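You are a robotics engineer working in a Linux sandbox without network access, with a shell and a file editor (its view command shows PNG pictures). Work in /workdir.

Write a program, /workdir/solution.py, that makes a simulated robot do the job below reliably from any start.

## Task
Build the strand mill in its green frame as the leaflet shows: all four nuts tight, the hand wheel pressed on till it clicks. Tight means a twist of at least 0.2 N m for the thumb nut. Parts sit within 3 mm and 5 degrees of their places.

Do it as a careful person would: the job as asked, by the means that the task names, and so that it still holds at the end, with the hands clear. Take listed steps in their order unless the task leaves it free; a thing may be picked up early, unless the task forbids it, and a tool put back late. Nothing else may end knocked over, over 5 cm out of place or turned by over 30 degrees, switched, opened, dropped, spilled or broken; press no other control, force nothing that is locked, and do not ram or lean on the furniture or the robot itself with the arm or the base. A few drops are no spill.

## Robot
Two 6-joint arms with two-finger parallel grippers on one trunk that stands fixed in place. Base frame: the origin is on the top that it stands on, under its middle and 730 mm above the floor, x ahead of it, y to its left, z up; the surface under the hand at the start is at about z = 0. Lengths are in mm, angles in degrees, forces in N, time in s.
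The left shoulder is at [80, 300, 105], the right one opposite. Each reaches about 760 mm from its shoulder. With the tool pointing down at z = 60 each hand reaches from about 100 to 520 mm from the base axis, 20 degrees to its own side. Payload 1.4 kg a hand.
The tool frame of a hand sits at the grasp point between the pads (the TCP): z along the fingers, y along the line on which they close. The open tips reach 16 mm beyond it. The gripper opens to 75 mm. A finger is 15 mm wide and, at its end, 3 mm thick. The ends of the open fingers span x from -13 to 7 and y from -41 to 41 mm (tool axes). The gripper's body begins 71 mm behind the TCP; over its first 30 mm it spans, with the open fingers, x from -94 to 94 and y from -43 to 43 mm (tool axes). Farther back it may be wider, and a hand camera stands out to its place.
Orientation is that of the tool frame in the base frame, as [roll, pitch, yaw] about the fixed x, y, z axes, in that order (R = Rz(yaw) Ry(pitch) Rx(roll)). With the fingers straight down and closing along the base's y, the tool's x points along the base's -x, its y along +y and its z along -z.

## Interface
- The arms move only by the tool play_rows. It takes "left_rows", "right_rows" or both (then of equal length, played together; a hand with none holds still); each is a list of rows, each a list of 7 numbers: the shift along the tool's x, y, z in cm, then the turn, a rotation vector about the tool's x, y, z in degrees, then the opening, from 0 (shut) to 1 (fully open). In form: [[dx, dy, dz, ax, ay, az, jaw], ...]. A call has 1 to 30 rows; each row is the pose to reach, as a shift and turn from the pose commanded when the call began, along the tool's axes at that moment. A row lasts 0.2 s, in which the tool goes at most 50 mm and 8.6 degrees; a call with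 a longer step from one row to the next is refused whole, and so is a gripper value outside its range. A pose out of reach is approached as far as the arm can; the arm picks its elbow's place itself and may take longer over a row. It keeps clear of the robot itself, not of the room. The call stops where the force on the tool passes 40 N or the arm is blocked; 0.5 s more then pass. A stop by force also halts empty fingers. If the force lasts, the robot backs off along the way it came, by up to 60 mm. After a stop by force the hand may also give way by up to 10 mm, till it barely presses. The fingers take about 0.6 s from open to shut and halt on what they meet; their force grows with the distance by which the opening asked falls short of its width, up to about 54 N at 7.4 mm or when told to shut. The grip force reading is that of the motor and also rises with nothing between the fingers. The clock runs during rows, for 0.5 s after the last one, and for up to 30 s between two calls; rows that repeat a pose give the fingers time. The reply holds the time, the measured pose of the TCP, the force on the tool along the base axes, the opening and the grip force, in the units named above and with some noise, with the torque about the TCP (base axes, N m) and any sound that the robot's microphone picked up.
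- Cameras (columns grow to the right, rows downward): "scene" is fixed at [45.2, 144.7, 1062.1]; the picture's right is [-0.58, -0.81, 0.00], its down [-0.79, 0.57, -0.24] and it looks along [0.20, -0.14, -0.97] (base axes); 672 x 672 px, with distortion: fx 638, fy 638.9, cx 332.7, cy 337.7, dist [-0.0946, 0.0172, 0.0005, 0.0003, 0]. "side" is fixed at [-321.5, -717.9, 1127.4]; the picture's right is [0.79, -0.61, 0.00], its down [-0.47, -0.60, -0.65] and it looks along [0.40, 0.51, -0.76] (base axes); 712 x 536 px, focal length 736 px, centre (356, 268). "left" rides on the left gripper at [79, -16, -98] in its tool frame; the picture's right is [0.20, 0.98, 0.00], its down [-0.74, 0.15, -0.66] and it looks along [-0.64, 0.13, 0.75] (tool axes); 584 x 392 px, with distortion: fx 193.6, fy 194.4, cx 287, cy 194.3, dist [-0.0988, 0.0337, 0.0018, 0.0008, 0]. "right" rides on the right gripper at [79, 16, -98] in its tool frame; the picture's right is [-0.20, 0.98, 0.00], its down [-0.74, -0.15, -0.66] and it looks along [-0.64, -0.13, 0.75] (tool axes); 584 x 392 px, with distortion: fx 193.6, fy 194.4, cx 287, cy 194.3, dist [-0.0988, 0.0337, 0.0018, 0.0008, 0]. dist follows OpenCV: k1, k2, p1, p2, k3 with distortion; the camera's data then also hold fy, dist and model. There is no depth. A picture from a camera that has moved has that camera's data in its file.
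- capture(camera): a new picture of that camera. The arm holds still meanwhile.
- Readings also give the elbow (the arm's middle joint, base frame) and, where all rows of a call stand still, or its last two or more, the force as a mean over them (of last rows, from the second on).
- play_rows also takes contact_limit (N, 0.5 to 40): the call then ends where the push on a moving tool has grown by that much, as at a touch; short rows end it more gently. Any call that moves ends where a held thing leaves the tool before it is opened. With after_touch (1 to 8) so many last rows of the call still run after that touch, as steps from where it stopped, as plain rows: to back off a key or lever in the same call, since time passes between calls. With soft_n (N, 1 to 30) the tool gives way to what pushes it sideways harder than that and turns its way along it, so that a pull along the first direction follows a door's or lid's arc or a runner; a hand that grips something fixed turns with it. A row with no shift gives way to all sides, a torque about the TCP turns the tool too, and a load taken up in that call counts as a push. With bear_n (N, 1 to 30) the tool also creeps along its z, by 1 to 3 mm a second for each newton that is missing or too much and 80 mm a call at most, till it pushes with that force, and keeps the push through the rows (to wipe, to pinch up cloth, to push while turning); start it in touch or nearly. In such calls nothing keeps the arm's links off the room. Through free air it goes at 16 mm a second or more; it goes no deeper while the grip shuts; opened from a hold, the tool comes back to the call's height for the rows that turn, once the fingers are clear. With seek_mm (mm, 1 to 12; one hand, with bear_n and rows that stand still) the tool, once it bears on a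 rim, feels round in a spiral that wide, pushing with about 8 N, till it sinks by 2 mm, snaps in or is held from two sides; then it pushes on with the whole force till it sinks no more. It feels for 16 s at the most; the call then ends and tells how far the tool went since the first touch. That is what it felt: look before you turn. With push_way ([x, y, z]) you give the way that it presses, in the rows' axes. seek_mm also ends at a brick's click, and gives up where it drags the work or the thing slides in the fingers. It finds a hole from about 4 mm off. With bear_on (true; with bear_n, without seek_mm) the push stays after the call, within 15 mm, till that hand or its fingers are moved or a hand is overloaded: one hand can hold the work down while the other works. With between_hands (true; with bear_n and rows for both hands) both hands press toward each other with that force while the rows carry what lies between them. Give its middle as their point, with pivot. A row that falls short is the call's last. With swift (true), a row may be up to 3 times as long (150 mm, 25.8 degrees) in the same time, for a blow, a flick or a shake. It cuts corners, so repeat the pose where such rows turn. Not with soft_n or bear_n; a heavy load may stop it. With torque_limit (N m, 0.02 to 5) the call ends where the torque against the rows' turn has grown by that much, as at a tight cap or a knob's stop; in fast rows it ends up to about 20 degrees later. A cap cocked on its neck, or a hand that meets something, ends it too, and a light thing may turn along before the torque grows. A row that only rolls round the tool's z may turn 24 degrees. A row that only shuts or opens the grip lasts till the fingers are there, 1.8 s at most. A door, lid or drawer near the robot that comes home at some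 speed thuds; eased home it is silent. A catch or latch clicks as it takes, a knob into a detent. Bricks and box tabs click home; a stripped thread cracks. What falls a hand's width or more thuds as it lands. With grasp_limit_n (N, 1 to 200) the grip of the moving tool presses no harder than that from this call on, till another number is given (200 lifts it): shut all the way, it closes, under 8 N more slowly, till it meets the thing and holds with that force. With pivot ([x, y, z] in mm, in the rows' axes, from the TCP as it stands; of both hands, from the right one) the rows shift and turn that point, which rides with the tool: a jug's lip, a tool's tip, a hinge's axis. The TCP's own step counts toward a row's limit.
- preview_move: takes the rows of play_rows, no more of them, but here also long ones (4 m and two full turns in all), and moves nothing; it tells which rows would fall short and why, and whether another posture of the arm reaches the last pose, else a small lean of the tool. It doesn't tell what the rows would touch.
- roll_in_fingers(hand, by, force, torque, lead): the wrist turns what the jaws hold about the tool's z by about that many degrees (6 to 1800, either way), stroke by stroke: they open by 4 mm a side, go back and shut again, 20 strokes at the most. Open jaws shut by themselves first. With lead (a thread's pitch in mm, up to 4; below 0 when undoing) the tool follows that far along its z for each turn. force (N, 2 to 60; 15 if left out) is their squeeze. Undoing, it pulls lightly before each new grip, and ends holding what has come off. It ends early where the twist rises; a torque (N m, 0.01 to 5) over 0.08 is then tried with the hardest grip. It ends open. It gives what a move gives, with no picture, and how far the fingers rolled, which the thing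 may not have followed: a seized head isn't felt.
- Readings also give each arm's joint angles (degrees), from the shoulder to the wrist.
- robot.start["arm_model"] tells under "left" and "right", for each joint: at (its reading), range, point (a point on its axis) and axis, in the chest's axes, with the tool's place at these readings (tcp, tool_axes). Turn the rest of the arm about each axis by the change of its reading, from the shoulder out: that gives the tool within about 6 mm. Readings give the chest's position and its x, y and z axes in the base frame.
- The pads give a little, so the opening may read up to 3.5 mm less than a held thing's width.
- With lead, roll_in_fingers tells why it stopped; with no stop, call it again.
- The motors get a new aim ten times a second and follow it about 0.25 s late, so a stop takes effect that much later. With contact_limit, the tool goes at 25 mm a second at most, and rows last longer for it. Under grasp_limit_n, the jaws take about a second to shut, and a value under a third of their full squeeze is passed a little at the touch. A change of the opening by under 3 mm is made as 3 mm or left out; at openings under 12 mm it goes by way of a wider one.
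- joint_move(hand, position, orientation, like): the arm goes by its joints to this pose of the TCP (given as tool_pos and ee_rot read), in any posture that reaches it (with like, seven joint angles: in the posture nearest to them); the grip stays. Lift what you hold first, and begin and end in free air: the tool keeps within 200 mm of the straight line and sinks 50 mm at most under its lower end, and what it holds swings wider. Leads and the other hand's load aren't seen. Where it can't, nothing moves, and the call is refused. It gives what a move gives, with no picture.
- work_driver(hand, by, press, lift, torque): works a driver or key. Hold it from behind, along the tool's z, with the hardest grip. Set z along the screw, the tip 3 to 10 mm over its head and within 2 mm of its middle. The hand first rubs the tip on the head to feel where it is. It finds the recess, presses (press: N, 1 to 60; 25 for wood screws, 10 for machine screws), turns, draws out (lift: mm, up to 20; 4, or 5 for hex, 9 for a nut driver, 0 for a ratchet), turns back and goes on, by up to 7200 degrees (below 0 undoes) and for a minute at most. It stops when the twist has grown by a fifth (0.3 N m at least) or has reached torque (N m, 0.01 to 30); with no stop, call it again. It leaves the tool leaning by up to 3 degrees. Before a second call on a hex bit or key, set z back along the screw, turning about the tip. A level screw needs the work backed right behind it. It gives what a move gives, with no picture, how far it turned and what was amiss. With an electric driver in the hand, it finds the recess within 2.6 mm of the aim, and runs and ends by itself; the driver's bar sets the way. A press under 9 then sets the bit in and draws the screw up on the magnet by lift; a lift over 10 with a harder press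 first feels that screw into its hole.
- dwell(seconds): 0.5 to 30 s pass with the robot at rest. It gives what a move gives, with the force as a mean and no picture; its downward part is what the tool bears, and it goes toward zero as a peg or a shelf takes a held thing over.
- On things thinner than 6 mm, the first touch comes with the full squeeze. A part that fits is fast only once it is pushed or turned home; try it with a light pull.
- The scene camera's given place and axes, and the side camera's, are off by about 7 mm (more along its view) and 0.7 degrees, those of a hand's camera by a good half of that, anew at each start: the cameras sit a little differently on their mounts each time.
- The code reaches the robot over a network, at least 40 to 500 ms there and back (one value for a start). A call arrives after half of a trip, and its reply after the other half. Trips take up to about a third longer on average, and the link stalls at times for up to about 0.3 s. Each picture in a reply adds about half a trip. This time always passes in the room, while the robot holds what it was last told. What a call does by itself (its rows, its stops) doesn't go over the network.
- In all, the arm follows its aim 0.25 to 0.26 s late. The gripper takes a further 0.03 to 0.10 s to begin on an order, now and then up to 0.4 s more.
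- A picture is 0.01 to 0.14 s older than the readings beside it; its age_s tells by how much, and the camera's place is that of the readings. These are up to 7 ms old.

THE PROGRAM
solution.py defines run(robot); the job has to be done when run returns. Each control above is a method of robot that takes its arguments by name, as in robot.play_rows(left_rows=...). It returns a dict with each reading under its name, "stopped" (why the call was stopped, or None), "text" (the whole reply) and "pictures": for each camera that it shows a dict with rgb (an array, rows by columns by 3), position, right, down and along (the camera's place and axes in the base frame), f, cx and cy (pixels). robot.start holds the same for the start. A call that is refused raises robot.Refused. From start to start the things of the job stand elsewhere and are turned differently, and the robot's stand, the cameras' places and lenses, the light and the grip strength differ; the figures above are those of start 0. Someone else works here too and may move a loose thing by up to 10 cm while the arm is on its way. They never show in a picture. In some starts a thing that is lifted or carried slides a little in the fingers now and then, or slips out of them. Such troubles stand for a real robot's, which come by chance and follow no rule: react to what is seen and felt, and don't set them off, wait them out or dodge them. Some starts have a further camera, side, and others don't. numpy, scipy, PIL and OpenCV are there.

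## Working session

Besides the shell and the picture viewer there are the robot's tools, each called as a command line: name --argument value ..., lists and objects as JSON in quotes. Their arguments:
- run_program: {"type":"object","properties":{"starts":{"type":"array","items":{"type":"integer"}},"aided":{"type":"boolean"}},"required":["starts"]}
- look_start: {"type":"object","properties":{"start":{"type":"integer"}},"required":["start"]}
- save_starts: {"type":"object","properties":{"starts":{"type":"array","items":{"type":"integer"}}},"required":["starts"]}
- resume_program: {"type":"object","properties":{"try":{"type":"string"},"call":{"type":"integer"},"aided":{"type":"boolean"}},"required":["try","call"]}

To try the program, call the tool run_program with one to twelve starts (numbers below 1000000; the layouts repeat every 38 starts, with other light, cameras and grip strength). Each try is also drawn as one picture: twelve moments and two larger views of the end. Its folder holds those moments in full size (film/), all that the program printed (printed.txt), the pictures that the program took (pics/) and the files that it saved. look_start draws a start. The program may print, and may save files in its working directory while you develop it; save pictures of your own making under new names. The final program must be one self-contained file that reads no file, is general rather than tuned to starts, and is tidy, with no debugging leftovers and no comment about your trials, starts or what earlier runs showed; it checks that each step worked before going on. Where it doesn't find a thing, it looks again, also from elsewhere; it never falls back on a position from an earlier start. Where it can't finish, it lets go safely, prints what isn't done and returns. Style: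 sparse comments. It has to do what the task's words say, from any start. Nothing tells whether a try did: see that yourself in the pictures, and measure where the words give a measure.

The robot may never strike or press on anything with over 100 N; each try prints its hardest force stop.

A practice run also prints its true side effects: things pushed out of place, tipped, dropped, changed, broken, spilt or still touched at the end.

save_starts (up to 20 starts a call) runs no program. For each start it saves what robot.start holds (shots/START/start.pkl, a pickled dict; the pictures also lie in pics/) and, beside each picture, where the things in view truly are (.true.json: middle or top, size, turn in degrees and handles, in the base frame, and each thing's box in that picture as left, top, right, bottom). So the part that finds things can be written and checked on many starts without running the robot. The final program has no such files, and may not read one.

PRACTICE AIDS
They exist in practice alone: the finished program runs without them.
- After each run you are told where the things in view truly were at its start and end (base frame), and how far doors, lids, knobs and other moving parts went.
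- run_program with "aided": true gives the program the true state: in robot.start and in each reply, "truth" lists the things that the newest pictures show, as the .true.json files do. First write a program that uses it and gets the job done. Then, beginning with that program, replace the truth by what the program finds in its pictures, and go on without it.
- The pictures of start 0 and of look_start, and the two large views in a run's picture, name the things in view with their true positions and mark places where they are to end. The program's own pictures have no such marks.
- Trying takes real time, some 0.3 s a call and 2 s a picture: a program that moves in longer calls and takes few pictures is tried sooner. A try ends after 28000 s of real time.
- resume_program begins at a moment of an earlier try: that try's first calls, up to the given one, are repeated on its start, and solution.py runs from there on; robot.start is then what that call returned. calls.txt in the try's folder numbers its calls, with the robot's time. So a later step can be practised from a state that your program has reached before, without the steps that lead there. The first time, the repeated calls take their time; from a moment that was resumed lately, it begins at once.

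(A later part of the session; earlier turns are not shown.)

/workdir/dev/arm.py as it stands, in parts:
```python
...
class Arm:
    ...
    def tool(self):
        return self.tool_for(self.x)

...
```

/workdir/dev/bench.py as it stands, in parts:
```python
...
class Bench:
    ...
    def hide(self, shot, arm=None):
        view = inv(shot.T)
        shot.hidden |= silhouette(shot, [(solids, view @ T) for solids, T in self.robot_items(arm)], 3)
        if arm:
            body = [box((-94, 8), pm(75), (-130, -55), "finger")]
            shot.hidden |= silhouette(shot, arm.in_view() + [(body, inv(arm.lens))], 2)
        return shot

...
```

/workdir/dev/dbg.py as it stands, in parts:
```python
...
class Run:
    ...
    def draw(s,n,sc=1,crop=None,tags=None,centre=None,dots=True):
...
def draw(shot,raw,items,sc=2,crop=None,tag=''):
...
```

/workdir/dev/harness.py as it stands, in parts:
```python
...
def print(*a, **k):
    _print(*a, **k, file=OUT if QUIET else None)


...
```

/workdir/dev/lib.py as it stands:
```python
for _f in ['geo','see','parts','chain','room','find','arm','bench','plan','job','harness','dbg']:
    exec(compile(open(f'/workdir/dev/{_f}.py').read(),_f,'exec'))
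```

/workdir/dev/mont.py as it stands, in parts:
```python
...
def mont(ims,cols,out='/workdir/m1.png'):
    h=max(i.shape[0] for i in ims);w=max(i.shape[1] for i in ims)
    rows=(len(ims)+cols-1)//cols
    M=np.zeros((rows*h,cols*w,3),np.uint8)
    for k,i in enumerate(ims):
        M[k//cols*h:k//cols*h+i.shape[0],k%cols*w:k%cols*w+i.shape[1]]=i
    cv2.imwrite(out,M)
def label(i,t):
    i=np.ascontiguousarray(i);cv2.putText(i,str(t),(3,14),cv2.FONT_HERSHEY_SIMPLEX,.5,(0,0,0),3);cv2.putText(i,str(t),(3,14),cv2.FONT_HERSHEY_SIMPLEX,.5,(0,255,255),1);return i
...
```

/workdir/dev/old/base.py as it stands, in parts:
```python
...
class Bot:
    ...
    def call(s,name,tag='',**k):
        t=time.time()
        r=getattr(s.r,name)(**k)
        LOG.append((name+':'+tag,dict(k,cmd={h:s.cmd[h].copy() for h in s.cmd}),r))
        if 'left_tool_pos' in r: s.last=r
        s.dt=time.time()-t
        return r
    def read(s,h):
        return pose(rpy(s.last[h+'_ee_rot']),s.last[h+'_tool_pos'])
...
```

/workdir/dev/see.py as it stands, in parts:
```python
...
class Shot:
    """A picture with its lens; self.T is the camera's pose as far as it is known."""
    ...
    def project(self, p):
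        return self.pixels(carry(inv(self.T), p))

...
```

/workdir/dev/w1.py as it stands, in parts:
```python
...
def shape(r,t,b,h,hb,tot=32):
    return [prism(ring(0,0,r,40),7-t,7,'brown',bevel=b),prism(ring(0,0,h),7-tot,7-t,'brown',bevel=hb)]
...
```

run_program --starts '[9,10,11,12,13,14]' --aided true

```text
start 9: the program ran to its end; ended at 453 s after 289 calls; force stops 0; side effects: sm lower0 on the floor; picture: runs/024_start9/film.png
truly, at the start (base frame, mm): brass bearing block middle [264.0, -35.0, 13.0], turned 21.0 degrees; black spacer block middle [107.0, 445.0, 16.0], turned -115.0 degrees; brass bearing block middle [293.0, 294.0, 13.0], turned -104.0 degrees; brass bearing block middle [398.0, 505.0, 13.0], turned -101.0 degrees; black spacer block middle [425.0, 56.0, 16.0], turned 134.0 degrees; brass bearing block middle [361.0, 288.0, 13.0], turned -57.0 degrees; steel roller middle [253.0, 434.0, 25.0], turned 0.0 degrees; red rubber roller middle [317.0, 445.0, 25.0], turned 0.0 degrees; clamp bar middle [365.0, -46.0, 18.0], turned -90.0 degrees; clamp bar middle [365.0, -104.0, 18.0], turned -90.0 degrees; blue strand guide middle [335.0, -210.0, 46.0], turned -90.0 degrees; thumb nut middle [318.0, 238.0, 8.0], turned -51.0 degrees; thumb nut middle [219.0, 171.0, 8.0], turned 148.0 degrees; thumb nut middle [434.0, 190.0, 8.0], turned -132.0 degrees; thumb nut middle [103.0, -63.0, 8.0], turned 12.0 degrees; wooden hand wheel middle [240.0, -110.0, 16.0], turned 24.0 degrees
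truly, at the end (base frame, mm): brass bearing block middle [-316.0, 575.0, -721.0], turned 74.0 degrees; black spacer block middle [107.0, 445.0, 16.0], turned -115.0 degrees; brass bearing block middle [293.0, 294.0, 13.0], turned -104.0 degrees; brass bearing block middle [398.0, 505.0, 13.0], turned -101.0 degrees; black spacer block middle [425.0, 56.0, 16.0], turned 134.0 degrees; brass bearing block middle [361.0, 288.0, 13.0], turned -57.0 degrees; steel roller middle [380.0, 234.0, 15.0], turned 129.0 degrees; red rubber roller middle [317.0, 441.0, 25.0], turned 180.0 degrees; clamp bar middle [367.0, 133.0, 16.0], turned -67.0 degrees; clamp bar middle [334.0, 155.0, 133.0], turned -90.0 degrees; blue strand guide middle [274.0, -232.0, 3.0], turned -73.0 degrees; thumb nut middle [318.0, 238.0, 8.0], turned -51.0 degrees; thumb nut middle [164.0, 100.0, 8.0], turned 119.0 degrees; thumb nut middle [434.0, 190.0, 8.0], turned -132.0 degrees; thumb nut middle [458.0, 173.0, 8.0], turned -29.0 degrees; wooden hand wheel middle [218.0, -138.0, 16.0], turned -61.0 degrees
injected slip 54 gap 0.0 [351.7, -149.5, 147.0]
DROP guide from [  13. -260.  146.] to [ -53. -333.    3.] (90, [0.0, 6.0]) [58, 60, 62, 64]
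!sound 78 thud
injected slip 79 gap 0.0 [333.0, 146.0, 184.2]
DROP clamp from [ -3.  44. 177.] to [42. 31. 16.] (0, [12.0, 20.0]) [83]
injected slip 108 gap 0.0 [334.6, 144.8, 186.8]
DROP clamp from [ -1.  43. 179.] to [ 11.  53. 133.] (0, [129.0, 137.0]) [112]
injected slip 127 gap 0.0 [286.2, -25.6, 82.4]
DROP wheel from [ -52. -137.   80.] to [-108. -239.   16.] (180, [0.0, 32.0]) [131, 133, 135, 137]
injected slip 152 gap 0.0 [335.4, 404.7, 105.7]
DROP red from [  1. 286. 102.] to [ -5. 339.  25.] (90, [7.0, 43.0]) [156, 158, 160, 162]
!sound 178 thud
injected slip 179 gap 0.0 [257.3, 131.9, 316.4]
DROP steel from [-74.  31. 302.] to [ 56. 132.  15.] (91, [-7.0, 38.0]) [183, 185, 187, 189]
!sound 207 thud
injected slip 208 gap 0.0 [345.9, 162.1, 236.6]
DROP nut from [ 10.  57. 229.] to [-161.   -1.    8.] (0, [0.0, 16.0]) [212, 214, 216, 218]
!sound 232 thud
injected slip 233 gap 0.0 [345.5, 158.8, 236.0]
DROP nut from [  9.  54. 228.] to [134.  70.   8.] (0, [0.0, 16.0]) [237, 239, 241, 243]
!sound 257 thud, thud
injected slip 258 gap 0.0 [150.3, 78.0, 504.8]
DROP brass from [-179.  -28.  487.] to [-637.  478. -721.] (90, [-730.0, -711.0]) [262]
injected slip 278 gap 0.0 [422.6, 44.7, 72.4]
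DROP spacer from [ 87. -56.  69.] to [100. -46.  16.] (0, [0.0, 31.0]) [282, 284, 286, 288]
calls 289 cpu 24

start 10: the program ran to its end; ended at 617 s after 346 calls; force stops 0; side effects: none; picture: runs/024_start10/film.png
truly, at the start (base frame, mm): brass bearing block middle [201.0, 252.0, 13.0], turned 38.0 degrees; black spacer block middle [145.0, -108.0, 16.0], turned -10.0 degrees; brass bearing block middle [285.0, 19.0, 13.0], turned -91.0 degrees; brass bearing block middle [255.0, 122.0, 13.0], turned -151.0 degrees; black spacer block middle [320.0, 98.0, 16.0], turned -21.0 degrees; brass bearing block middle [386.0, 73.0, 13.0], turned -121.0 degrees; steel roller middle [253.0, 234.0, 25.0], turned 0.0 degrees; red rubber roller middle [317.0, 245.0, 25.0], turned 0.0 degrees; clamp bar middle [365.0, -246.0, 18.0], turned -90.0 degrees; clamp bar middle [365.0, -304.0, 18.0], turned -90.0 degrees; blue strand guide middle [335.0, -410.0, 46.0], turned -90.0 degrees; thumb nut middle [183.0, -284.0, 8.0], turned -128.0 degrees; thumb nut middle [468.0, -313.0, 8.0], turned 13.0 degrees; thumb nut middle [423.0, 4.0, 8.0], turned 2.0 degrees; thumb nut middle [439.0, -227.0, 8.0], turned 137.0 degrees; wooden hand wheel middle [214.0, -47.0, 16.0], turned -79.0 degrees
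truly, at the end (base frame, mm): brass bearing block middle [201.0, 252.0, 13.0], turned 38.0 degrees; black spacer block middle [144.0, -112.0, 16.0], turned -4.0 degrees; brass bearing block middle [285.0, 19.0, 13.0], turned -91.0 degrees; brass bearing block middle [255.0, 128.0, 13.0], turned -150.0 degrees; black spacer block middle [320.0, 98.0, 16.0], turned -21.0 degrees; brass bearing block middle [386.0, 73.0, 13.0], turned -121.0 degrees; steel roller middle [253.0, 235.0, 25.0], turned 0.0 degrees; red rubber roller middle [336.0, -93.0, 50.0], turned 180.0 degrees; clamp bar middle [472.0, -260.0, 4.0], turned -167.0 degrees; clamp bar middle [365.0, -305.0, 18.0], turned -90.0 degrees; blue strand guide middle [336.0, -379.0, 40.0], turned 90.0 degrees; thumb nut middle [183.0, -284.0, 8.0], turned -128.0 degrees; thumb nut middle [417.0, -351.0, 8.0], turned -92.0 degrees; thumb nut middle [424.0, 5.0, 8.0], turned 3.0 degrees; thumb nut middle [709.0, -282.0, 12.0], turned 139.0 degrees; wooden hand wheel middle [141.0, -67.0, 18.0], turned -74.0 degrees
injected slip 41 gap 0.0 [347.8, -370.4, 158.4]
DROP guide from [  12. -278.  159.] to [  -9. -326.   46.] (5, [5.0, 87.0]) [45, 47, 49, 51]
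injected slip 63 gap 0.0 [366.1, -304.0, 59.8]
DROP clamp from [  29. -215.   60.] to [  18. -221.   18.] (0, [14.0, 22.0]) [67, 69, 71, 73]
injected slip 88 gap 0.0 [335.7, -129.3, 178.4]
DROP clamp from [ -1. -44. 178.] to [ 125. -175.    4.] (0, [0.0, 8.0]) [92, 94, 96, 98]
!sound 114 thud
injected slip 115 gap 0.0 [184.8, -55.4, 275.4]
DROP wheel from [-151.   29.  271.] to [-204.   19.   18.] (46, [-18.0, 55.0]) [119, 121, 123, 125]
!sound 142 thud
injected slip 143 gap 0.0 [332.4, -90.5, 158.6]
DROP red from [ -2.   2. 156.] to [-9. -9. 50.] (90, [32.0, 68.0]) [147, 149, 151, 153]
injected slip 169 gap 0.0 [253.1, 245.5, 64.8]
DROP steel from [-81. 339.  65.] to [-91. 320.  25.] (90, [7.0, 43.0]) [173, 175, 177, 179]
injected slip 196 gap 0.0 [420.8, 13.4, 128.0]
DROP nut from [ 86.  95. 123.] to [79. 89.  8.] (0, [0.0, 16.0]) [200, 202, 204, 206]
gone thumb nut [ 103.01 -137.62    8.  ] -0.81 208
gone spacer block [-188.89  -19.32   15.5 ] -0.22 227
gone brass block [-47.96 109.5   13.  ] -0.05 236
injected slip 285 gap 0.0 [442.6, -220.3, 115.4]
DROP nut from [ 106. -134.  115.] to [  70. -267.    8.] (0, [0.0, 16.0]) [289, 291, 293, 295]
injected slip 312 gap 0.0 [248.0, 127.9, 190.2]
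DROP brass from [-83. 208. 183.] to [-89. 213.  13.] (0, [0.0, 26.0]) [316, 318, 320, 322]
injected slip 335 gap 0.0 [142.7, -104.1, 70.5]
DROP spacer from [-192.  -24.   68.] to [-201.  -26.   16.] (0, [0.0, 31.0]) [339, 341, 343, 345]
calls 346 cpu 30

start 11: the program ran to its end; ended at 393 s after 268 calls; force stops 0; side effects: none; picture: runs/024_start11/film.png
truly, at the start (base frame, mm): brass bearing block middle [232.0, -184.0, 13.0], turned 44.0 degrees; black spacer block middle [117.0, -112.0, 16.0], turned -171.0 degrees; brass bearing block middle [289.0, 90.0, 13.0], turned -114.0 degrees; brass bearing block middle [427.0, -12.0, 13.0], turned -71.0 degrees; black spacer block middle [220.0, -80.0, 16.0], turned 89.0 degrees; brass bearing block middle [370.0, 158.0, 13.0], turned -89.0 degrees; steel roller middle [253.0, 234.0, 25.0], turned 0.0 degrees; red rubber roller middle [317.0, 245.0, 25.0], turned 0.0 degrees; clamp bar middle [365.0, -246.0, 18.0], turned -90.0 degrees; clamp bar middle [365.0, -304.0, 18.0], turned -90.0 degrees; blue strand guide middle [335.0, -410.0, 46.0], turned -90.0 degrees; thumb nut middle [425.0, -56.0, 8.0], turned -170.0 degrees; thumb nut middle [259.0, 31.0, 8.0], turned 178.0 degrees; thumb nut middle [446.0, -109.0, 8.0], turned 65.0 degrees; thumb nut middle [152.0, -47.0, 8.0], turned -166.0 degrees; wooden hand wheel middle [103.0, -484.0, 16.0], turned -5.0 degrees
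truly, at the end (base frame, mm): brass bearing block middle [162.0, -242.0, 13.0], turned 33.0 degrees; black spacer block middle [117.0, -112.0, 16.0], turned -171.0 degrees; brass bearing block middle [289.0, 90.0, 13.0], turned -114.0 degrees; brass bearing block middle [427.0, -12.0, 13.0], turned -71.0 degrees; black spacer block middle [220.0, -80.0, 16.0], turned 89.0 degrees; brass bearing block middle [370.0, 158.0, 13.0], turned -89.0 degrees; steel roller middle [253.0, 235.0, 25.0], turned 0.0 degrees; red rubber roller middle [382.0, 54.0, 15.0], turned -1.0 degrees; clamp bar middle [273.0, -224.0, 4.0], turned 156.0 degrees; clamp bar middle [366.0, -303.0, 18.0], turned -90.0 degrees; blue strand guide middle [238.0, -139.0, 12.0], turned 90.0 degrees; thumb nut middle [425.0, -56.0, 8.0], turned -170.0 degrees; thumb nut middle [259.0, 31.0, 8.0], turned 178.0 degrees; thumb nut middle [309.0, -135.0, 150.0], turned 46.0 degrees; thumb nut middle [127.0, 70.0, 12.0], turned -147.0 degrees; wooden hand wheel middle [104.0, -487.0, 16.0], turned -4.0 degrees
injected slip 40 gap 0.0 [261.1, -154.7, 257.8]
DROP guide from [-81. -59. 265.] to [-107.  -41.   12.] (101, [0.0, 25.0]) [44, 46, 48, 50]
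injected slip 65 gap 0.0 [371.1, -247.1, 106.2]
DROP clamp from [  35. -155.  112.] to [  19. -149.   18.] (0, [14.0, 22.0]) [69, 71, 73, 75]
injected slip 91 gap 0.0 [335.5, -141.5, 170.5]
DROP clamp from [ -4. -45. 175.] to [ -73. -126.    4.] (0, [0.0, 8.0]) [95, 97, 99, 101]
injected slip 115 gap 0.0 [176.3, -466.1, 66.8]
DROP wheel from [-158. -383.   73.] to [-244. -388.   16.] (0, [0.0, 32.0]) [119, 121, 123, 125]
!sound 138 thud
injected slip 139 gap 0.0 [348.4, -37.7, 226.7]
DROP red from [ 11.  49. 228.] to [ 38. 151.  15.] (90, [-4.0, 35.0]) [143, 145, 147, 149]
!stopped 161 stopped in row 5 (left hand): the held thing left the tool; the commanded pose is now the measured o
DROP steel from [-80. 338.  65.] to [-89. 333.  25.] (90, [7.0, 43.0]) [165, 167, 169, 171]
!sound 198 thud
injected slip 199 gap 0.0 [310.1, -141.8, 180.3]
DROP nut from [-28. -45. 184.] to [-216.  169.   12.] (90, [-5.0, 29.0]) [203, 205, 207, 209]
injected slip 233 gap 0.0 [310.9, -144.4, 180.1]
DROP nut from [-28. -47. 183.] to [-36. -38. 150.] (0, [142.0, 158.0]) [237]
gone brass block [-103.26  -92.86   13.  ] -1.00 245
no drop brass block
injected slip 257 gap 0.0 [226.4, -89.1, 63.1]
DROP spacer from [-116.   12.   67.] to [-125.   18.   16.] (0, [0.0, 31.0]) [261, 263, 265, 267]
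calls 268 cpu 21

start 12: the program ran to its end; ended at 444 s after 221 calls; force stops 1, the hardest at 46 N; side effects: none; picture: runs/024_start12/film.png
truly, at the start (base frame, mm): brass bearing block middle [450.0, 261.0, 13.0], turned -97.0 degrees; black spacer block middle [276.0, -158.0, 16.0], turned 140.0 degrees; brass bearing block middle [400.0, 168.0, 13.0], turned -55.0 degrees; brass bearing block middle [214.0, 13.0, 13.0], turned -28.0 degrees; black spacer block middle [171.0, 4.0, 16.0], turned -8.0 degrees; brass bearing block middle [351.0, 211.0, 13.0], turned -108.0 degrees; steel roller middle [253.0, 334.0, 25.0], turned 0.0 degrees; red rubber roller middle [317.0, 345.0, 25.0], turned 0.0 degrees; clamp bar middle [365.0, -146.0, 18.0], turned -90.0 degrees; clamp bar middle [365.0, -204.0, 18.0], turned -90.0 degrees; blue strand guide middle [335.0, -310.0, 46.0], turned -90.0 degrees; thumb nut middle [176.0, -238.0, 8.0], turned 28.0 degrees; thumb nut middle [236.0, -346.0, 8.0], turned -138.0 degrees; thumb nut middle [115.0, -48.0, 8.0], turned -3.0 degrees; thumb nut middle [424.0, -66.0, 8.0], turned 53.0 degrees; wooden hand wheel middle [400.0, -407.0, 16.0], turned -84.0 degrees
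truly, at the end (base frame, mm): brass bearing block middle [450.0, 261.0, 13.0], turned -97.0 degrees; black spacer block middle [276.0, -158.0, 16.0], turned 140.0 degrees; brass bearing block middle [400.0, 168.0, 13.0], turned -55.0 degrees; brass bearing block middle [214.0, 13.0, 13.0], turned -28.0 degrees; black spacer block middle [171.0, 4.0, 16.0], turned -8.0 degrees; brass bearing block middle [351.0, 211.0, 13.0], turned -108.0 degrees; steel roller middle [253.0, 334.0, 25.0], turned 0.0 degrees; red rubber roller middle [317.0, 345.0, 25.0], turned 0.0 degrees; clamp bar middle [365.0, -146.0, 18.0], turned -90.0 degrees; clamp bar middle [365.0, -204.0, 18.0], turned -90.0 degrees; blue strand guide middle [152.0, 203.0, 3.0], turned -140.0 degrees; thumb nut middle [176.0, -238.0, 8.0], turned 28.0 degrees; thumb nut middle [236.0, -346.0, 8.0], turned -138.0 degrees; thumb nut middle [115.0, -48.0, 8.0], turned -3.0 degrees; thumb nut middle [424.0, -66.0, 8.0], turned 53.0 degrees; wooden hand wheel middle [400.0, -407.0, 16.0], turned -84.0 degrees
!sound 37 thud, thud
injected slip 38 gap 0.0 [241.0, -17.2, 289.9]
DROP guide from [-89. -38. 280.] to [-194.  192.    3.] (90, [0.0, 6.0]) [42, 44, 46, 48]
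mirage clamp bar [  29.72 -213.98   18.  ] 53
no drop clamp bar
gone thumb nut [-218.8   -57.54    8.  ] -0.10 202
mirage clamp bar [  29.71 -155.98   18.  ] 213
trouble no free way for the right arm
trouble no free way for the right arm
!stopped 220 stopped in row 4 (right hand): the force on the tool passed its limit at 46 N (the readings are from
trouble the right arm was stopped: stopped in row 4 (right hand): the force on the tool passed its limit at 46 N (the readings are from after the stop); the commanded pose is now the measured one
221 e)(**k)
           ~~~~~~~~~~~~^^
Refused: row 1 steps farther than a row can; nothing moved

calls 221 cpu 24

start 13: the program ran to its end; ended at 486 s after 294 calls; force stops 0; side effects: none; picture: runs/024_start13/film.png
truly, at the start (base frame, mm): brass bearing block middle [98.0, 13.0, 13.0], turned 17.0 degrees; black spacer block middle [447.0, 378.0, 16.0], turned -157.0 degrees; brass bearing block middle [244.0, 148.0, 13.0], turned -123.0 degrees; brass bearing block middle [323.0, 110.0, 13.0], turned -79.0 degrees; black spacer block middle [372.0, 105.0, 16.0], turned -122.0 degrees; brass bearing block middle [450.0, 34.0, 13.0], turned -88.0 degrees; steel roller middle [253.0, 284.0, 25.0], turned 0.0 degrees; red rubber roller middle [317.0, 295.0, 25.0], turned 0.0 degrees; clamp bar middle [365.0, -196.0, 18.0], turned -90.0 degrees; clamp bar middle [365.0, -254.0, 18.0], turned -90.0 degrees; blue strand guide middle [335.0, -360.0, 46.0], turned -90.0 degrees; thumb nut middle [169.0, -57.0, 8.0], turned -1.0 degrees; thumb nut middle [420.0, -80.0, 8.0], turned -72.0 degrees; thumb nut middle [201.0, -299.0, 8.0], turned 4.0 degrees; thumb nut middle [439.0, -279.0, 8.0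], turned -68.0 degrees; wooden hand wheel middle [483.0, -392.0, 16.0], turned 172.0 degrees
truly, at the end (base frame, mm): brass bearing block middle [415.0, -19.0, 9.0], turned 65.0 degrees; black spacer block middle [462.0, 401.0, 9.0], turned -71.0 degrees; brass bearing block middle [244.0, 148.0, 13.0], turned -123.0 degrees; brass bearing block middle [326.0, 103.0, 13.0], turned -111.0 degrees; black spacer block middle [374.0, 105.0, 16.0], turned -121.0 degrees; brass bearing block middle [450.0, 34.0, 13.0], turned -88.0 degrees; steel roller middle [358.0, 166.0, 15.0], turned 174.0 degrees; red rubber roller middle [321.0, 278.0, 31.0], turned -34.0 degrees; clamp bar middle [322.0, -70.0, 21.0], turned 95.0 degrees; clamp bar middle [368.0, -239.0, 18.0], turned -90.0 degrees; blue strand guide middle [280.0, -352.0, 14.0], turned -72.0 degrees; thumb nut middle [171.0, -54.0, 8.0], turned 6.0 degrees; thumb nut middle [420.0, -80.0, 8.0], turned -72.0 degrees; thumb nut middle [201.0, -299.0, 8.0], turned 4.0 degrees; thumb nut middle [361.0, 5.0, 150.0], turned -49.0 degrees; wooden hand wheel middle [431.0, -335.0, 18.0], turned 156.0 degrees
injected slip 38 gap 0.0 [331.4, -227.3, 188.6]
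DROP guide from [  -5. -190.  188.] to [ -65. -298.   14.] (103, [0.0, 27.0]) [42, 44, 46, 48]
injected slip 64 gap 0.0 [359.4, -152.9, 158.3]
DROP clamp from [  23. -117.  158.] to [  24. -185.   18.] (0, [14.0, 22.0]) [68, 70, 72, 74]
!sound 88 thud
injected slip 89 gap 0.0 [333.7, -79.9, 175.2]
DROP clamp from [ -1. -44. 176.] to [-22. -16.  21.] (90, [12.0, 30.0]) [93, 95, 97, 99]
injected slip 115 gap 0.0 [419.3, -265.5, 81.3]
DROP wheel from [  83. -227.   79.] to [  86. -282.   18.] (46, [-18.0, 55.0]) [119, 121, 123, 125]
injected slip 141 gap 0.0 [341.1, 227.6, 93.2]
DROP red from [  6. 265.  96.] to [-21. 332.  31.] (70, [-8.0, 71.0]) [145, 147, 149, 151]
!sound 165 thud
injected slip 166 gap 0.0 [353.6, 61.3, 200.4]
DROP steel from [ 12.  93. 207.] to [ 16. 220.  15.] (90, [-3.0, 34.0]) [170, 172, 174, 176]
injected slip 192 gap 0.0 [164.5, -52.8, 51.4]
DROP nut from [-167.  -19.   51.] to [-173.    1.    8.] (0, [0.0, 16.0]) [196, 198, 200, 202]
injected slip 231 gap 0.0 [359.1, 11.0, 181.9]
DROP nut from [ 24.  47. 181.] to [ 18.  59. 150.] (0, [142.0, 158.0]) [235, 237, 239, 241]
!sound 256 thud
injected slip 257 gap 0.0 [338.4, -75.6, 183.8]
DROP brass from [  3. -38. 184.] to [72. 34.  9.] (90, [0.0, 19.0]) [261, 263, 265]
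injected slip 283 gap 0.0 [441.3, 304.9, 89.0]
DROP spacer from [105. 348.  91.] to [121. 454.   9.] (90, [0.0, 19.0]) [287, 289, 291, 293]
calls 294 cpu 19

start 14: the program ran to its end; ended at 440 s after 279 calls; force stops 0; side effects: none; picture: runs/024_start14/film.png
truly, at the start (base frame, mm): brass bearing block middle [45.0, 103.0, 13.0], turned 121.0 degrees; black spacer block middle [158.0, 207.0, 16.0], turned 20.0 degrees; brass bearing block middle [352.0, 229.0, 13.0], turned -120.0 degrees; brass bearing block middle [208.0, 238.0, 13.0], turned -53.0 degrees; black spacer block middle [294.0, 316.0, 16.0], turned -38.0 degrees; brass bearing block middle [363.0, 277.0, 13.0], turned -91.0 degrees; steel roller middle [253.0, 434.0, 25.0], turned 0.0 degrees; red rubber roller middle [317.0, 445.0, 25.0], turned 0.0 degrees; clamp bar middle [365.0, -46.0, 18.0], turned -90.0 degrees; clamp bar middle [365.0, -104.0, 18.0], turned -90.0 degrees; blue strand guide middle [335.0, -210.0, 46.0], turned -90.0 degrees; thumb nut middle [209.0, 110.0, 8.0], turned -1.0 degrees; thumb nut middle [444.0, 103.0, 8.0], turned -55.0 degrees; thumb nut middle [217.0, 5.0, 8.0], turned 133.0 degrees; thumb nut middle [444.0, 32.0, 8.0], turned 98.0 degrees; wooden hand wheel middle [136.0, -170.0, 16.0], turned 3.0 degrees
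truly, at the end (base frame, mm): brass bearing block middle [45.0, 103.0, 13.0], turned 121.0 degrees; black spacer block middle [158.0, 207.0, 16.0], turned 20.0 degrees; brass bearing block middle [352.0, 229.0, 13.0], turned -120.0 degrees; brass bearing block middle [335.0, 155.0, 58.0], turned -90.0 degrees; black spacer block middle [293.0, 313.0, 16.0], turned -38.0 degrees; brass bearing block middle [363.0, 277.0, 13.0], turned -91.0 degrees; steel roller middle [128.0, -50.0, 15.0], turned -60.0 degrees; red rubber roller middle [317.0, 446.0, 25.0], turned 0.0 degrees; clamp bar middle [462.0, -109.0, 4.0], turned -153.0 degrees; clamp bar middle [365.0, -104.0, 18.0], turned -90.0 degrees; blue strand guide middle [269.0, 339.0, 3.0], turned -33.0 degrees; thumb nut middle [209.0, 110.0, 8.0], turned -1.0 degrees; thumb nut middle [246.0, 250.0, 10.0], turned -31.0 degrees; thumb nut middle [217.0, 5.0, 8.0], turned 133.0 degrees; thumb nut middle [442.0, 32.0, 8.0], turned 98.0 degrees; wooden hand wheel middle [258.0, 20.0, 18.0], turned -90.0 degrees
!sound 37 thud
injected slip 38 gap 0.0 [268.7, 111.9, 123.1]
DROP guide from [-67.   1. 121.] to [-64. 231.   3.] (90, [0.0, 6.0]) [42, 45, 47]
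injected slip 62 gap 0.0 [363.0, -101.4, 59.8]
DROP clamp from [  27. -212.   58.] to [  32. -212.   18.] (0, [14.0, 22.0]) [66, 68, 70, 72]
injected slip 89 gap 0.0 [362.3, 39.4, 200.9]
DROP clamp from [ 25. -72. 202.] to [ 129. -217.    4.] (180, [0.0, 8.0]) [93, 95, 97, 99]
injected slip 122 gap 0.0 [337.4, -10.7, 81.6]
DROP wheel from [   4. -119.   76.] to [-75. -88.  18.] (46, [-18.0, 55.0]) [126]
injected slip 138 gap 0.0 [317.4, 444.5, 61.8]
DROP red from [-19. 332.  63.] to [-15. 338.  25.] (90, [7.0, 43.0]) [142, 144, 146, 148]
injected slip 164 gap 0.0 [137.0, -45.5, 62.4]
DROP steel from [-198. -157.   61.] to [-205. -157.   15.] (90, [-2.0, 32.0]) [168, 170, 172, 174]
injected slip 186 gap 0.0 [441.3, 31.3, 49.3]
DROP nut from [106. -76.  50.] to [109. -76.   8.] (0, [0.0, 16.0]) [190, 192, 194, 196]
slid thumb nut 209 [-6.66  0.42  3.81 -0.16 11.81 -0.04]
!sound 210 thud
injected slip 211 gap 0.0 [305.2, 159.6, 179.8]
DROP nut from [-33.  50. 181.] to [-87. 142.  10.] (42, [-7.0, 28.0]) [215, 217, 219, 221]
injected slip 248 gap 0.0 [334.1, 155.3, 174.1]
DROP brass from [ -3.  44. 175.] to [ 2. 47. 58.] (0, [45.0, 71.0]) [252]
injected slip 268 gap 0.0 [307.0, 271.0, 151.7]
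DROP spacer from [-30. 160. 153.] to [-40. 205.  16.] (0, [0.0, 31.0]) [272, 274, 276, 278]
calls 279 cpu 27
```

```bash
cd /workdir/dev; cat > d1.py <<'E'
exec(open('/workdir/dev/lib.py').read())
def samples(run,starts):
    for st in starts:
        R=Run(run,st)
        for n in R.notes:
            if n[0]==-1: yield R,st,n[2],n[3],n[4],n[5]
def shot_of(R,n):
    j=R.job(n);cam=list(R.log[n][2]['pictures'])[0];shot=Shot(R.pic(n));arm=None
    j.robot=type('r',(),{'n':n})
    if cam=='scene':shot.T=j.overhead
    else:
        arm=[a for a in j.arms if a.name==cam][0];shot.T=arm.tool@arm.lens
    return j,arm,j.hide(shot,arm)
def crop(R,n,shot,p,half,sc,tag=''):
    uv=shot.project(p).round().astype(int);im=cv2.copyMakeBorder(R.pic(n)['rgb'][...,::-1],*[400]*4,cv2.BORDER_CONSTANT)
    x,y=np.clip(uv+400,half,1e9).astype(int)
    c=im[y-half:y+half,x-half:x+half]
    if c.shape[:2]!=(2*half,)*2:c=np.zeros((2*half,2*half,3),np.uint8)
    return label(cv2.resize(c,None,fx=sc,fy=sc,interpolation=cv2.INTER_CUBIC),tag)
if __name__=='__main__':
    ims=[]
    for R,st,word,tr,ns,(name,at,p) in samples(24,range(9,15)):
        if word in sys.argv[1:]:
            for n in ns[:2]:
                j,arm,shot=shot_of(R,n)
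                ims.append(crop(R,n,shot,p,64 if arm else 48,1.5 if arm else 2,f'{st} {n} {word}'))
            if len(ns)<2: ims.append(ims[-1]*0)
    mont(ims,8)
E
python3 d1.py steel red clamp guide
```

```text
(no output)
```

View /workdir/m1.png

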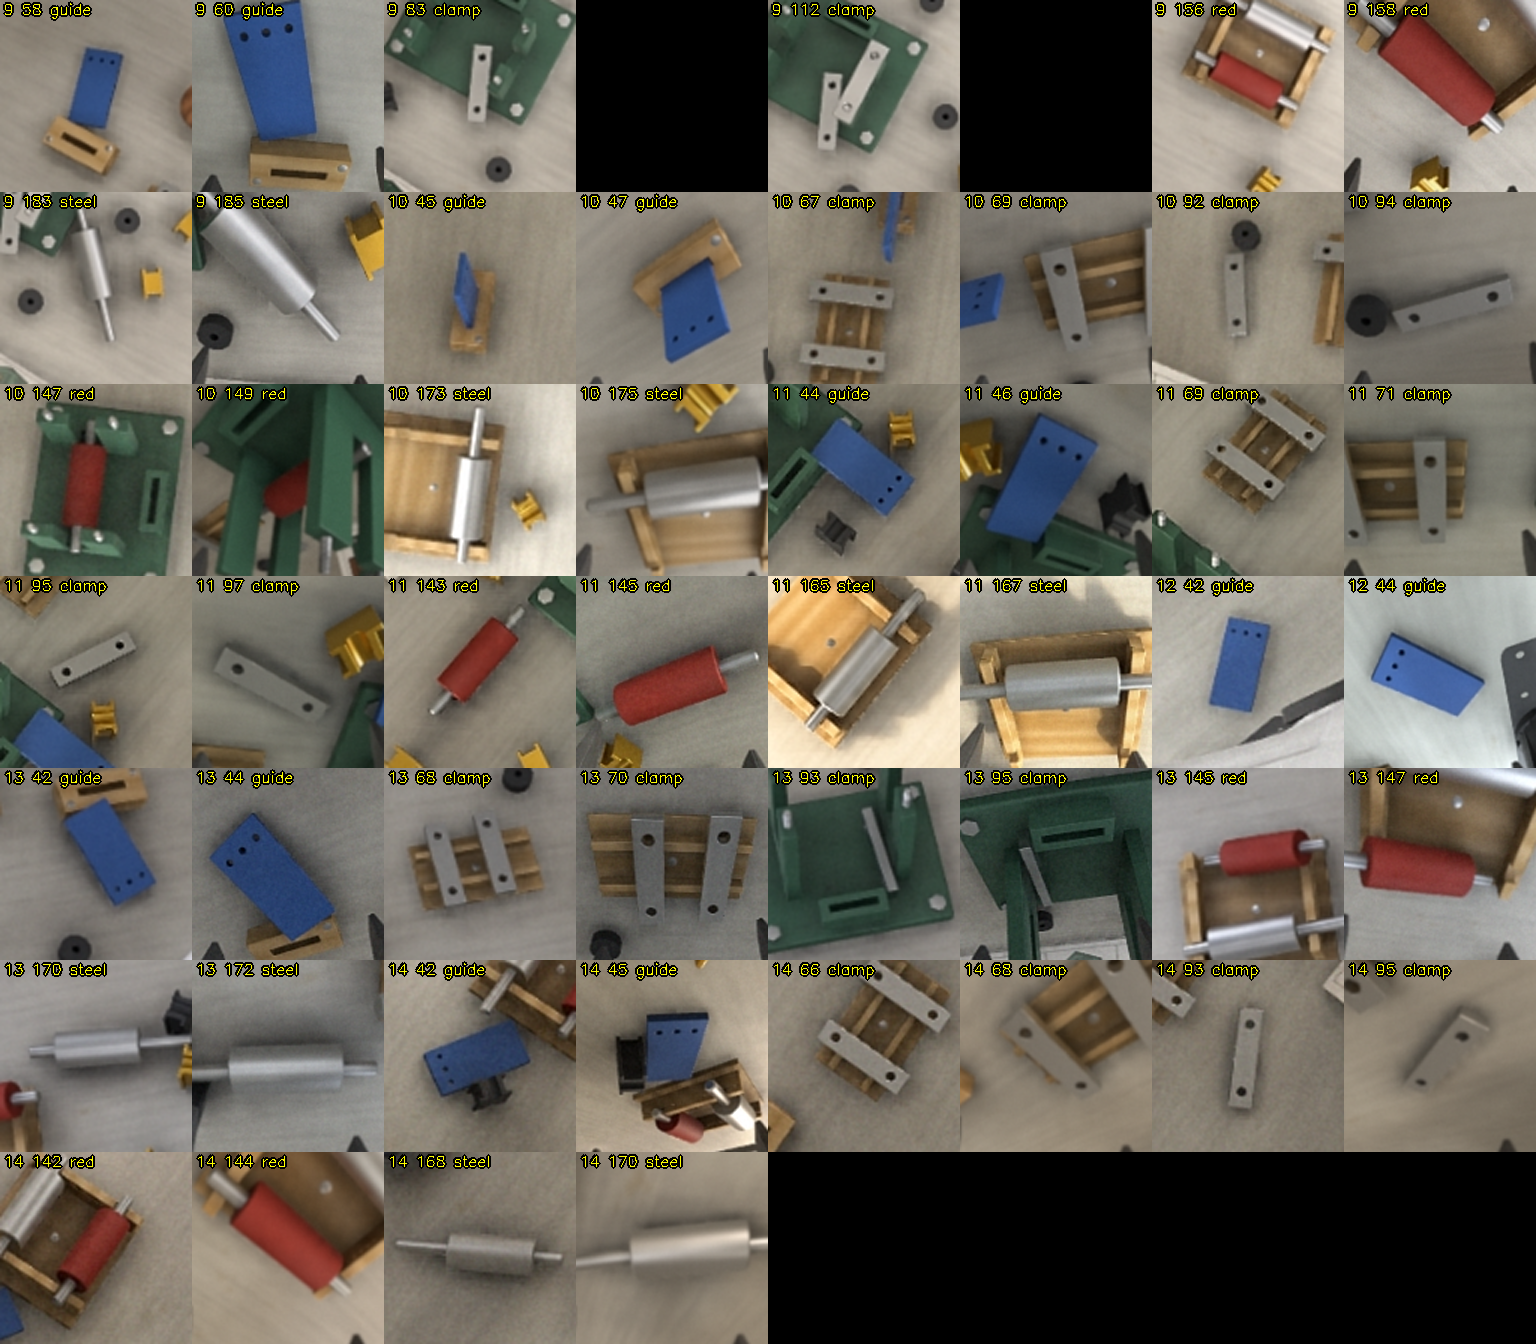

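```bash
cd /workdir/dev; python3 d1.py wheel nut brass spacer; grep -nE "holder|locate|mirage|trouble" ../runs/024_start12/out.txt | head -30 | cut -c1-170
```

```text
4:holder red [-49.82 334.45] -0.23250658056242055 0.58 0.74
5:holder blue [  -0.75 -319.31] -0.2727878493112825 0.62 0.52
6:holder wood [  29.72 -184.98] 0.003636869488198858 0.47 0.84
29:  holder 0.67 a0.87 n171 s1.5 True [ 0.73 -2.73  0.27]
30:  locate strand guide 0.88 a0.91 n118 s0.8 True 26 [-0.01  0.06 -0.15] [ 0.1  -0.06 -0.1  -0.14 -0.02  0.03]
32:  holder 0.66 a0.86 n180 s0.9 True [-0.1  -0.03 -0.25]
33:  locate strand guide 0.88 a0.88 n128 s0.6 True 28 [-0.05  0.06 -0.32] [-0.01  0.02  0.15 -0.04  0.    0.01]
34:  holder 0.67 a0.85 n192 s0.7 True [ 0.11 -0.02  0.28]
35:  locate strand guide 0.90 a0.89 n138 s0.3 True 30 [-0.01 -0.02  0.47] [ 0.02  0.01 -0.    0.01 -0.02  0.01]
36:  holder 0.70 a0.86 n219 s0.8 True [-0.26  0.02 -0.14]
37:  locate strand guide 0.94 a0.91 n158 s0.3 True 33 [-0.02 -0.03 -0.3 ] [ 0.02  0.   -0.03 -0.01 -0.02 -0.  ]
42:trouble the right arm was stopped: injected: the held thing left the tool
49:  holder 0.00 a0.00 n0 s0.0 False [0. 0. 0.]
50:  locate clamp bar 0.00 a0.00 n0 s0.0 False 50 [-0.  0.  0.] [ 0.  0.  0. -0.  0. -0.]
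51:  holder 0.00 a0.00 n0 s0.0 False [0. 0. 0.]
52:  locate clamp bar 0.00 a0.00 n0 s0.0 False 53 [-0.  0.  0.] [-0. -0. -0.  0.  0. -0.]
53:>> mirage clamp bar [  29.72 -213.98   18.  ] 53
54:trouble no free way for the left arm
59:  holder 0.00 a0.00 n0 s0.0 False [ 0. -0. -0.]
60:  locate clamp bar 0.00 a0.00 n0 s0.0 False 210 [ 0. -0. -0.] [ 0.  0. -0.  0. -0.  0.]
61:  holder 0.00 a0.00 n0 s0.0 False [ 0.  0. -0.]
62:  locate clamp bar 0.00 a0.00 n0 s0.0 False 213 [ 0.  0. -0.] [ 0.  0. -0.  0.  0. -0.]
63:>> mirage clamp bar [  29.71 -155.98   18.  ] 213
64:trouble no free way for the right arm
65:>> trouble no free way for the right arm
67:trouble no free way for the right arm
68:>> trouble no free way for the right arm
70:trouble no free way for the right arm
72:>> trouble the right arm was stopped: stopped in row 4 (right hand): the force on the tool passed its limit at 46 N (the readings are from after the stop); the command
74:trouble no free way for the right arm
```

View /workdir/m1.png

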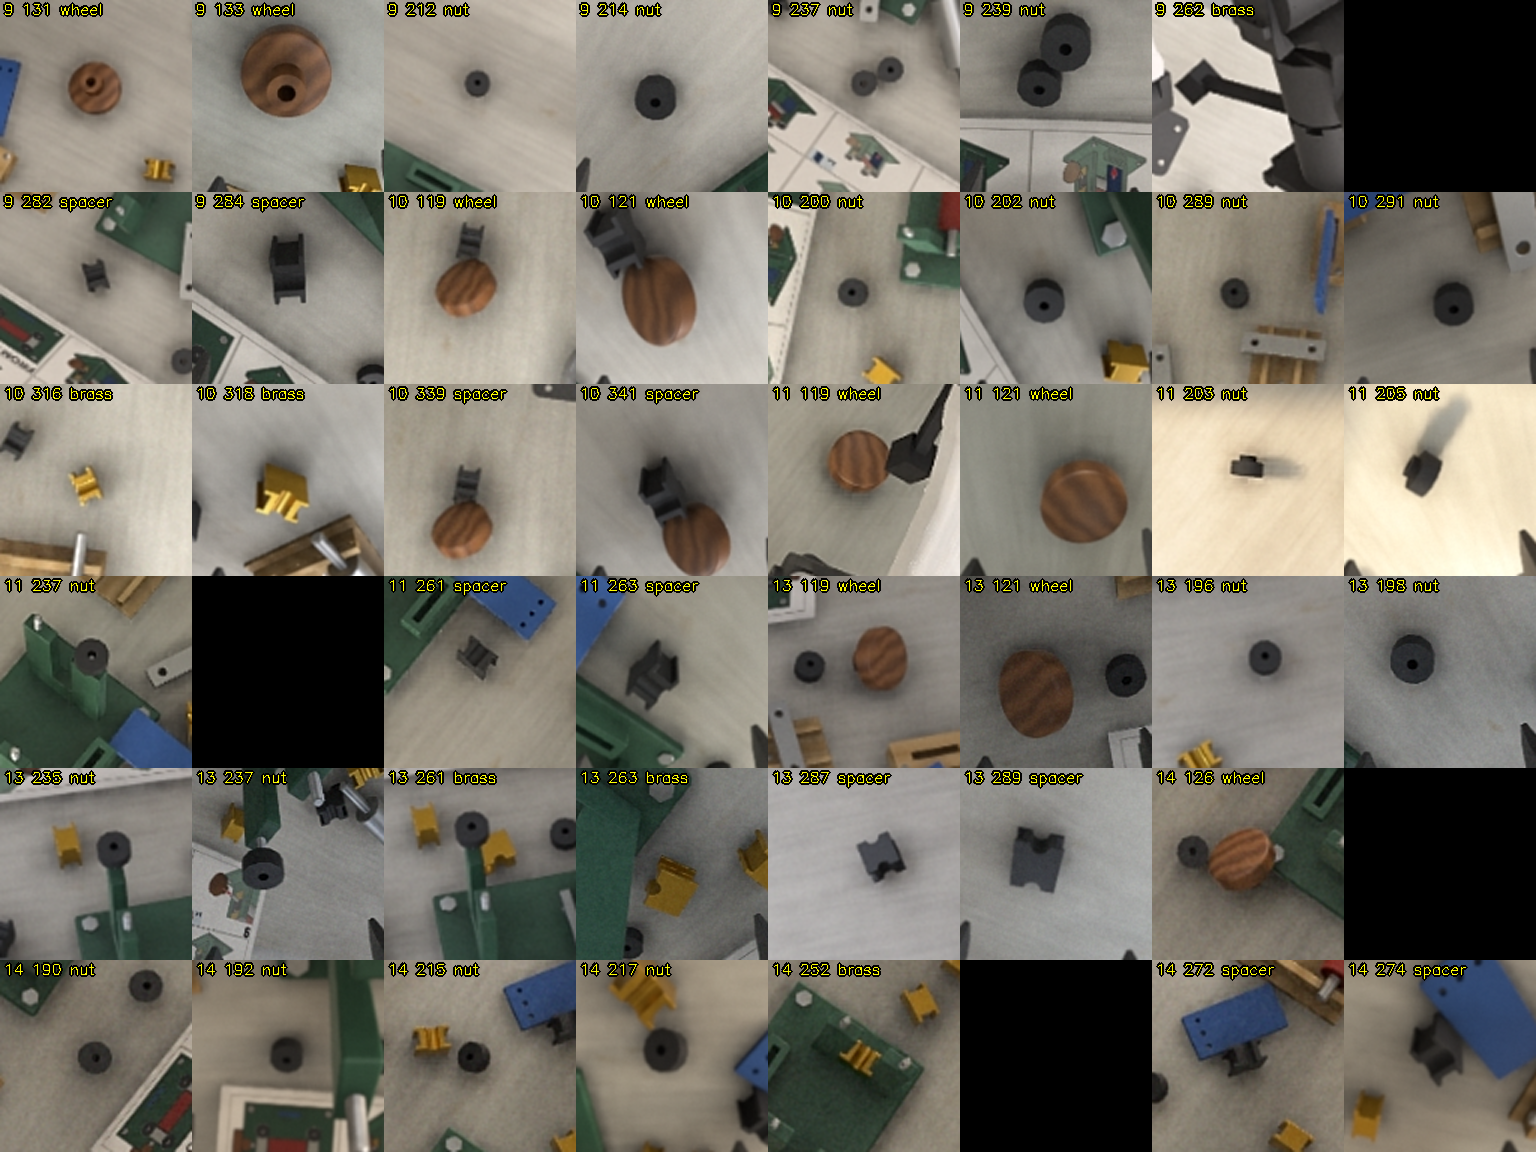

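```bash
cd /workdir/dev; cat > t1.py <<'E'
exec(open('/workdir/dev/d1.py').read().split("if __name__")[0])
ims=[]
for R,st,word,tr,ns,(name,at,p) in samples(24,(11,14)):
    if ns[0] in (203,215):
        for n in ns:
            j,arm,shot=shot_of(R,n);ims.append(crop(R,n,shot,p,32,6,f'{st} {n}'))
R=Run(24,12)
for n in (46,48,50,53):ims.append(R.draw(n,.66))
mont(ims,4)
for n in range(41,56):
    name,k,r=R.log[n];print(n,name,[len(v) for v in k.values() if isinstance(v,list)],r.get('right_joint angles'),r.get('right_tool_pos'),r.get('left_tool_pos'),r['text'][-120:].replace('\n','|') if 'short' in r['text'] or 'reach' in r['text'] else '')
E
python3 t1.py
```

```text
41 play_rows [18] [-60.3, -34.4, 0.0, 88.6, 73.7, 91.7, 2.1] [154.6, -473.1, 332.7] [141.7, 465.1, 315.0] 
42 capture [] None None None 
43 play_rows [29] [81.6, 42.1, 0.0, 42.5, 72.1, 90.3, 1.5] [131.2, 184.8, 146.0] [141.7, 465.1, 315.0] 's z of: [70.0, 0.0]|chest position: [-0.1, -0.0, 105.1]|chest axes: [[1.0, 0.0, 0.0], [0.0, 1.0, 0.0], [0.0, 0.0, 1.0]]
44 capture [] None None None 
45 play_rows [7] [77.2, 18.9, 0.0, 74.4, 55.7, 78.6, -20.0] [140.4, 134.8, 173.2] [141.7, 465.1, 315.0] 
46 capture [] None None None 
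47 play_rows [8] [78.7, 26.5, 0.0, 70.6, 51.4, 79.0, -19.0] [136.0, 172.4, 143.8] [141.7, 465.1, 315.0] 
48 capture [] None None None 
49 play_rows [22] [77.7, 21.1, 0.0, 57.9, 64.6, 79.1, -19.1] [139.6, 146.1, 239.2] [141.7, 465.1, 315.0] s z of: [140.0, 0.0]|chest position: [-0.1, -0.0, 105.1]|chest axes: [[1.0, 0.0, 0.0], [0.0, 1.0, 0.0], [0.0, 0.0, 1.0]]
50 capture [] None None None 
51 play_rows [30] [77.7, 21.1, 0.0, 58.0, 64.6, 79.0, -19.1] [139.5, 145.9, 238.9] [141.7, 465.1, 315.0] s z of: [140.0, 0.0]|chest position: [-0.1, -0.0, 105.1]|chest axes: [[1.0, 0.0, 0.0], [0.0, 1.0, 0.0], [0.0, 0.0, 1.0]]
52 play_rows [2] [77.7, 21.1, 0.0, 59.3, 63.4, 79.0, -19.1] [139.9, 148.2, 233.3] [141.7, 465.1, 315.0] 
53 capture [] None None None 
54 play_rows [30] [78.2, 20.7, 0.0, 59.9, 63.3, 79.0, -20.0] [135.9, 147.3, 233.2] [141.7, 465.1, 315.0] s z of: [140.0, 0.0]|chest position: [-0.1, -0.0, 105.1]|chest axes: [[1.0, 0.0, 0.0], [0.0, 1.0, 0.0], [0.0, 0.0, 1.0]]
55 play_rows [10] [55.0, -5.1, 0.0, 86.5, 51.4, 107.2, 5.3] [310.0, -21.5, 273.0] [141.7, 465.0, 315.0] 
```

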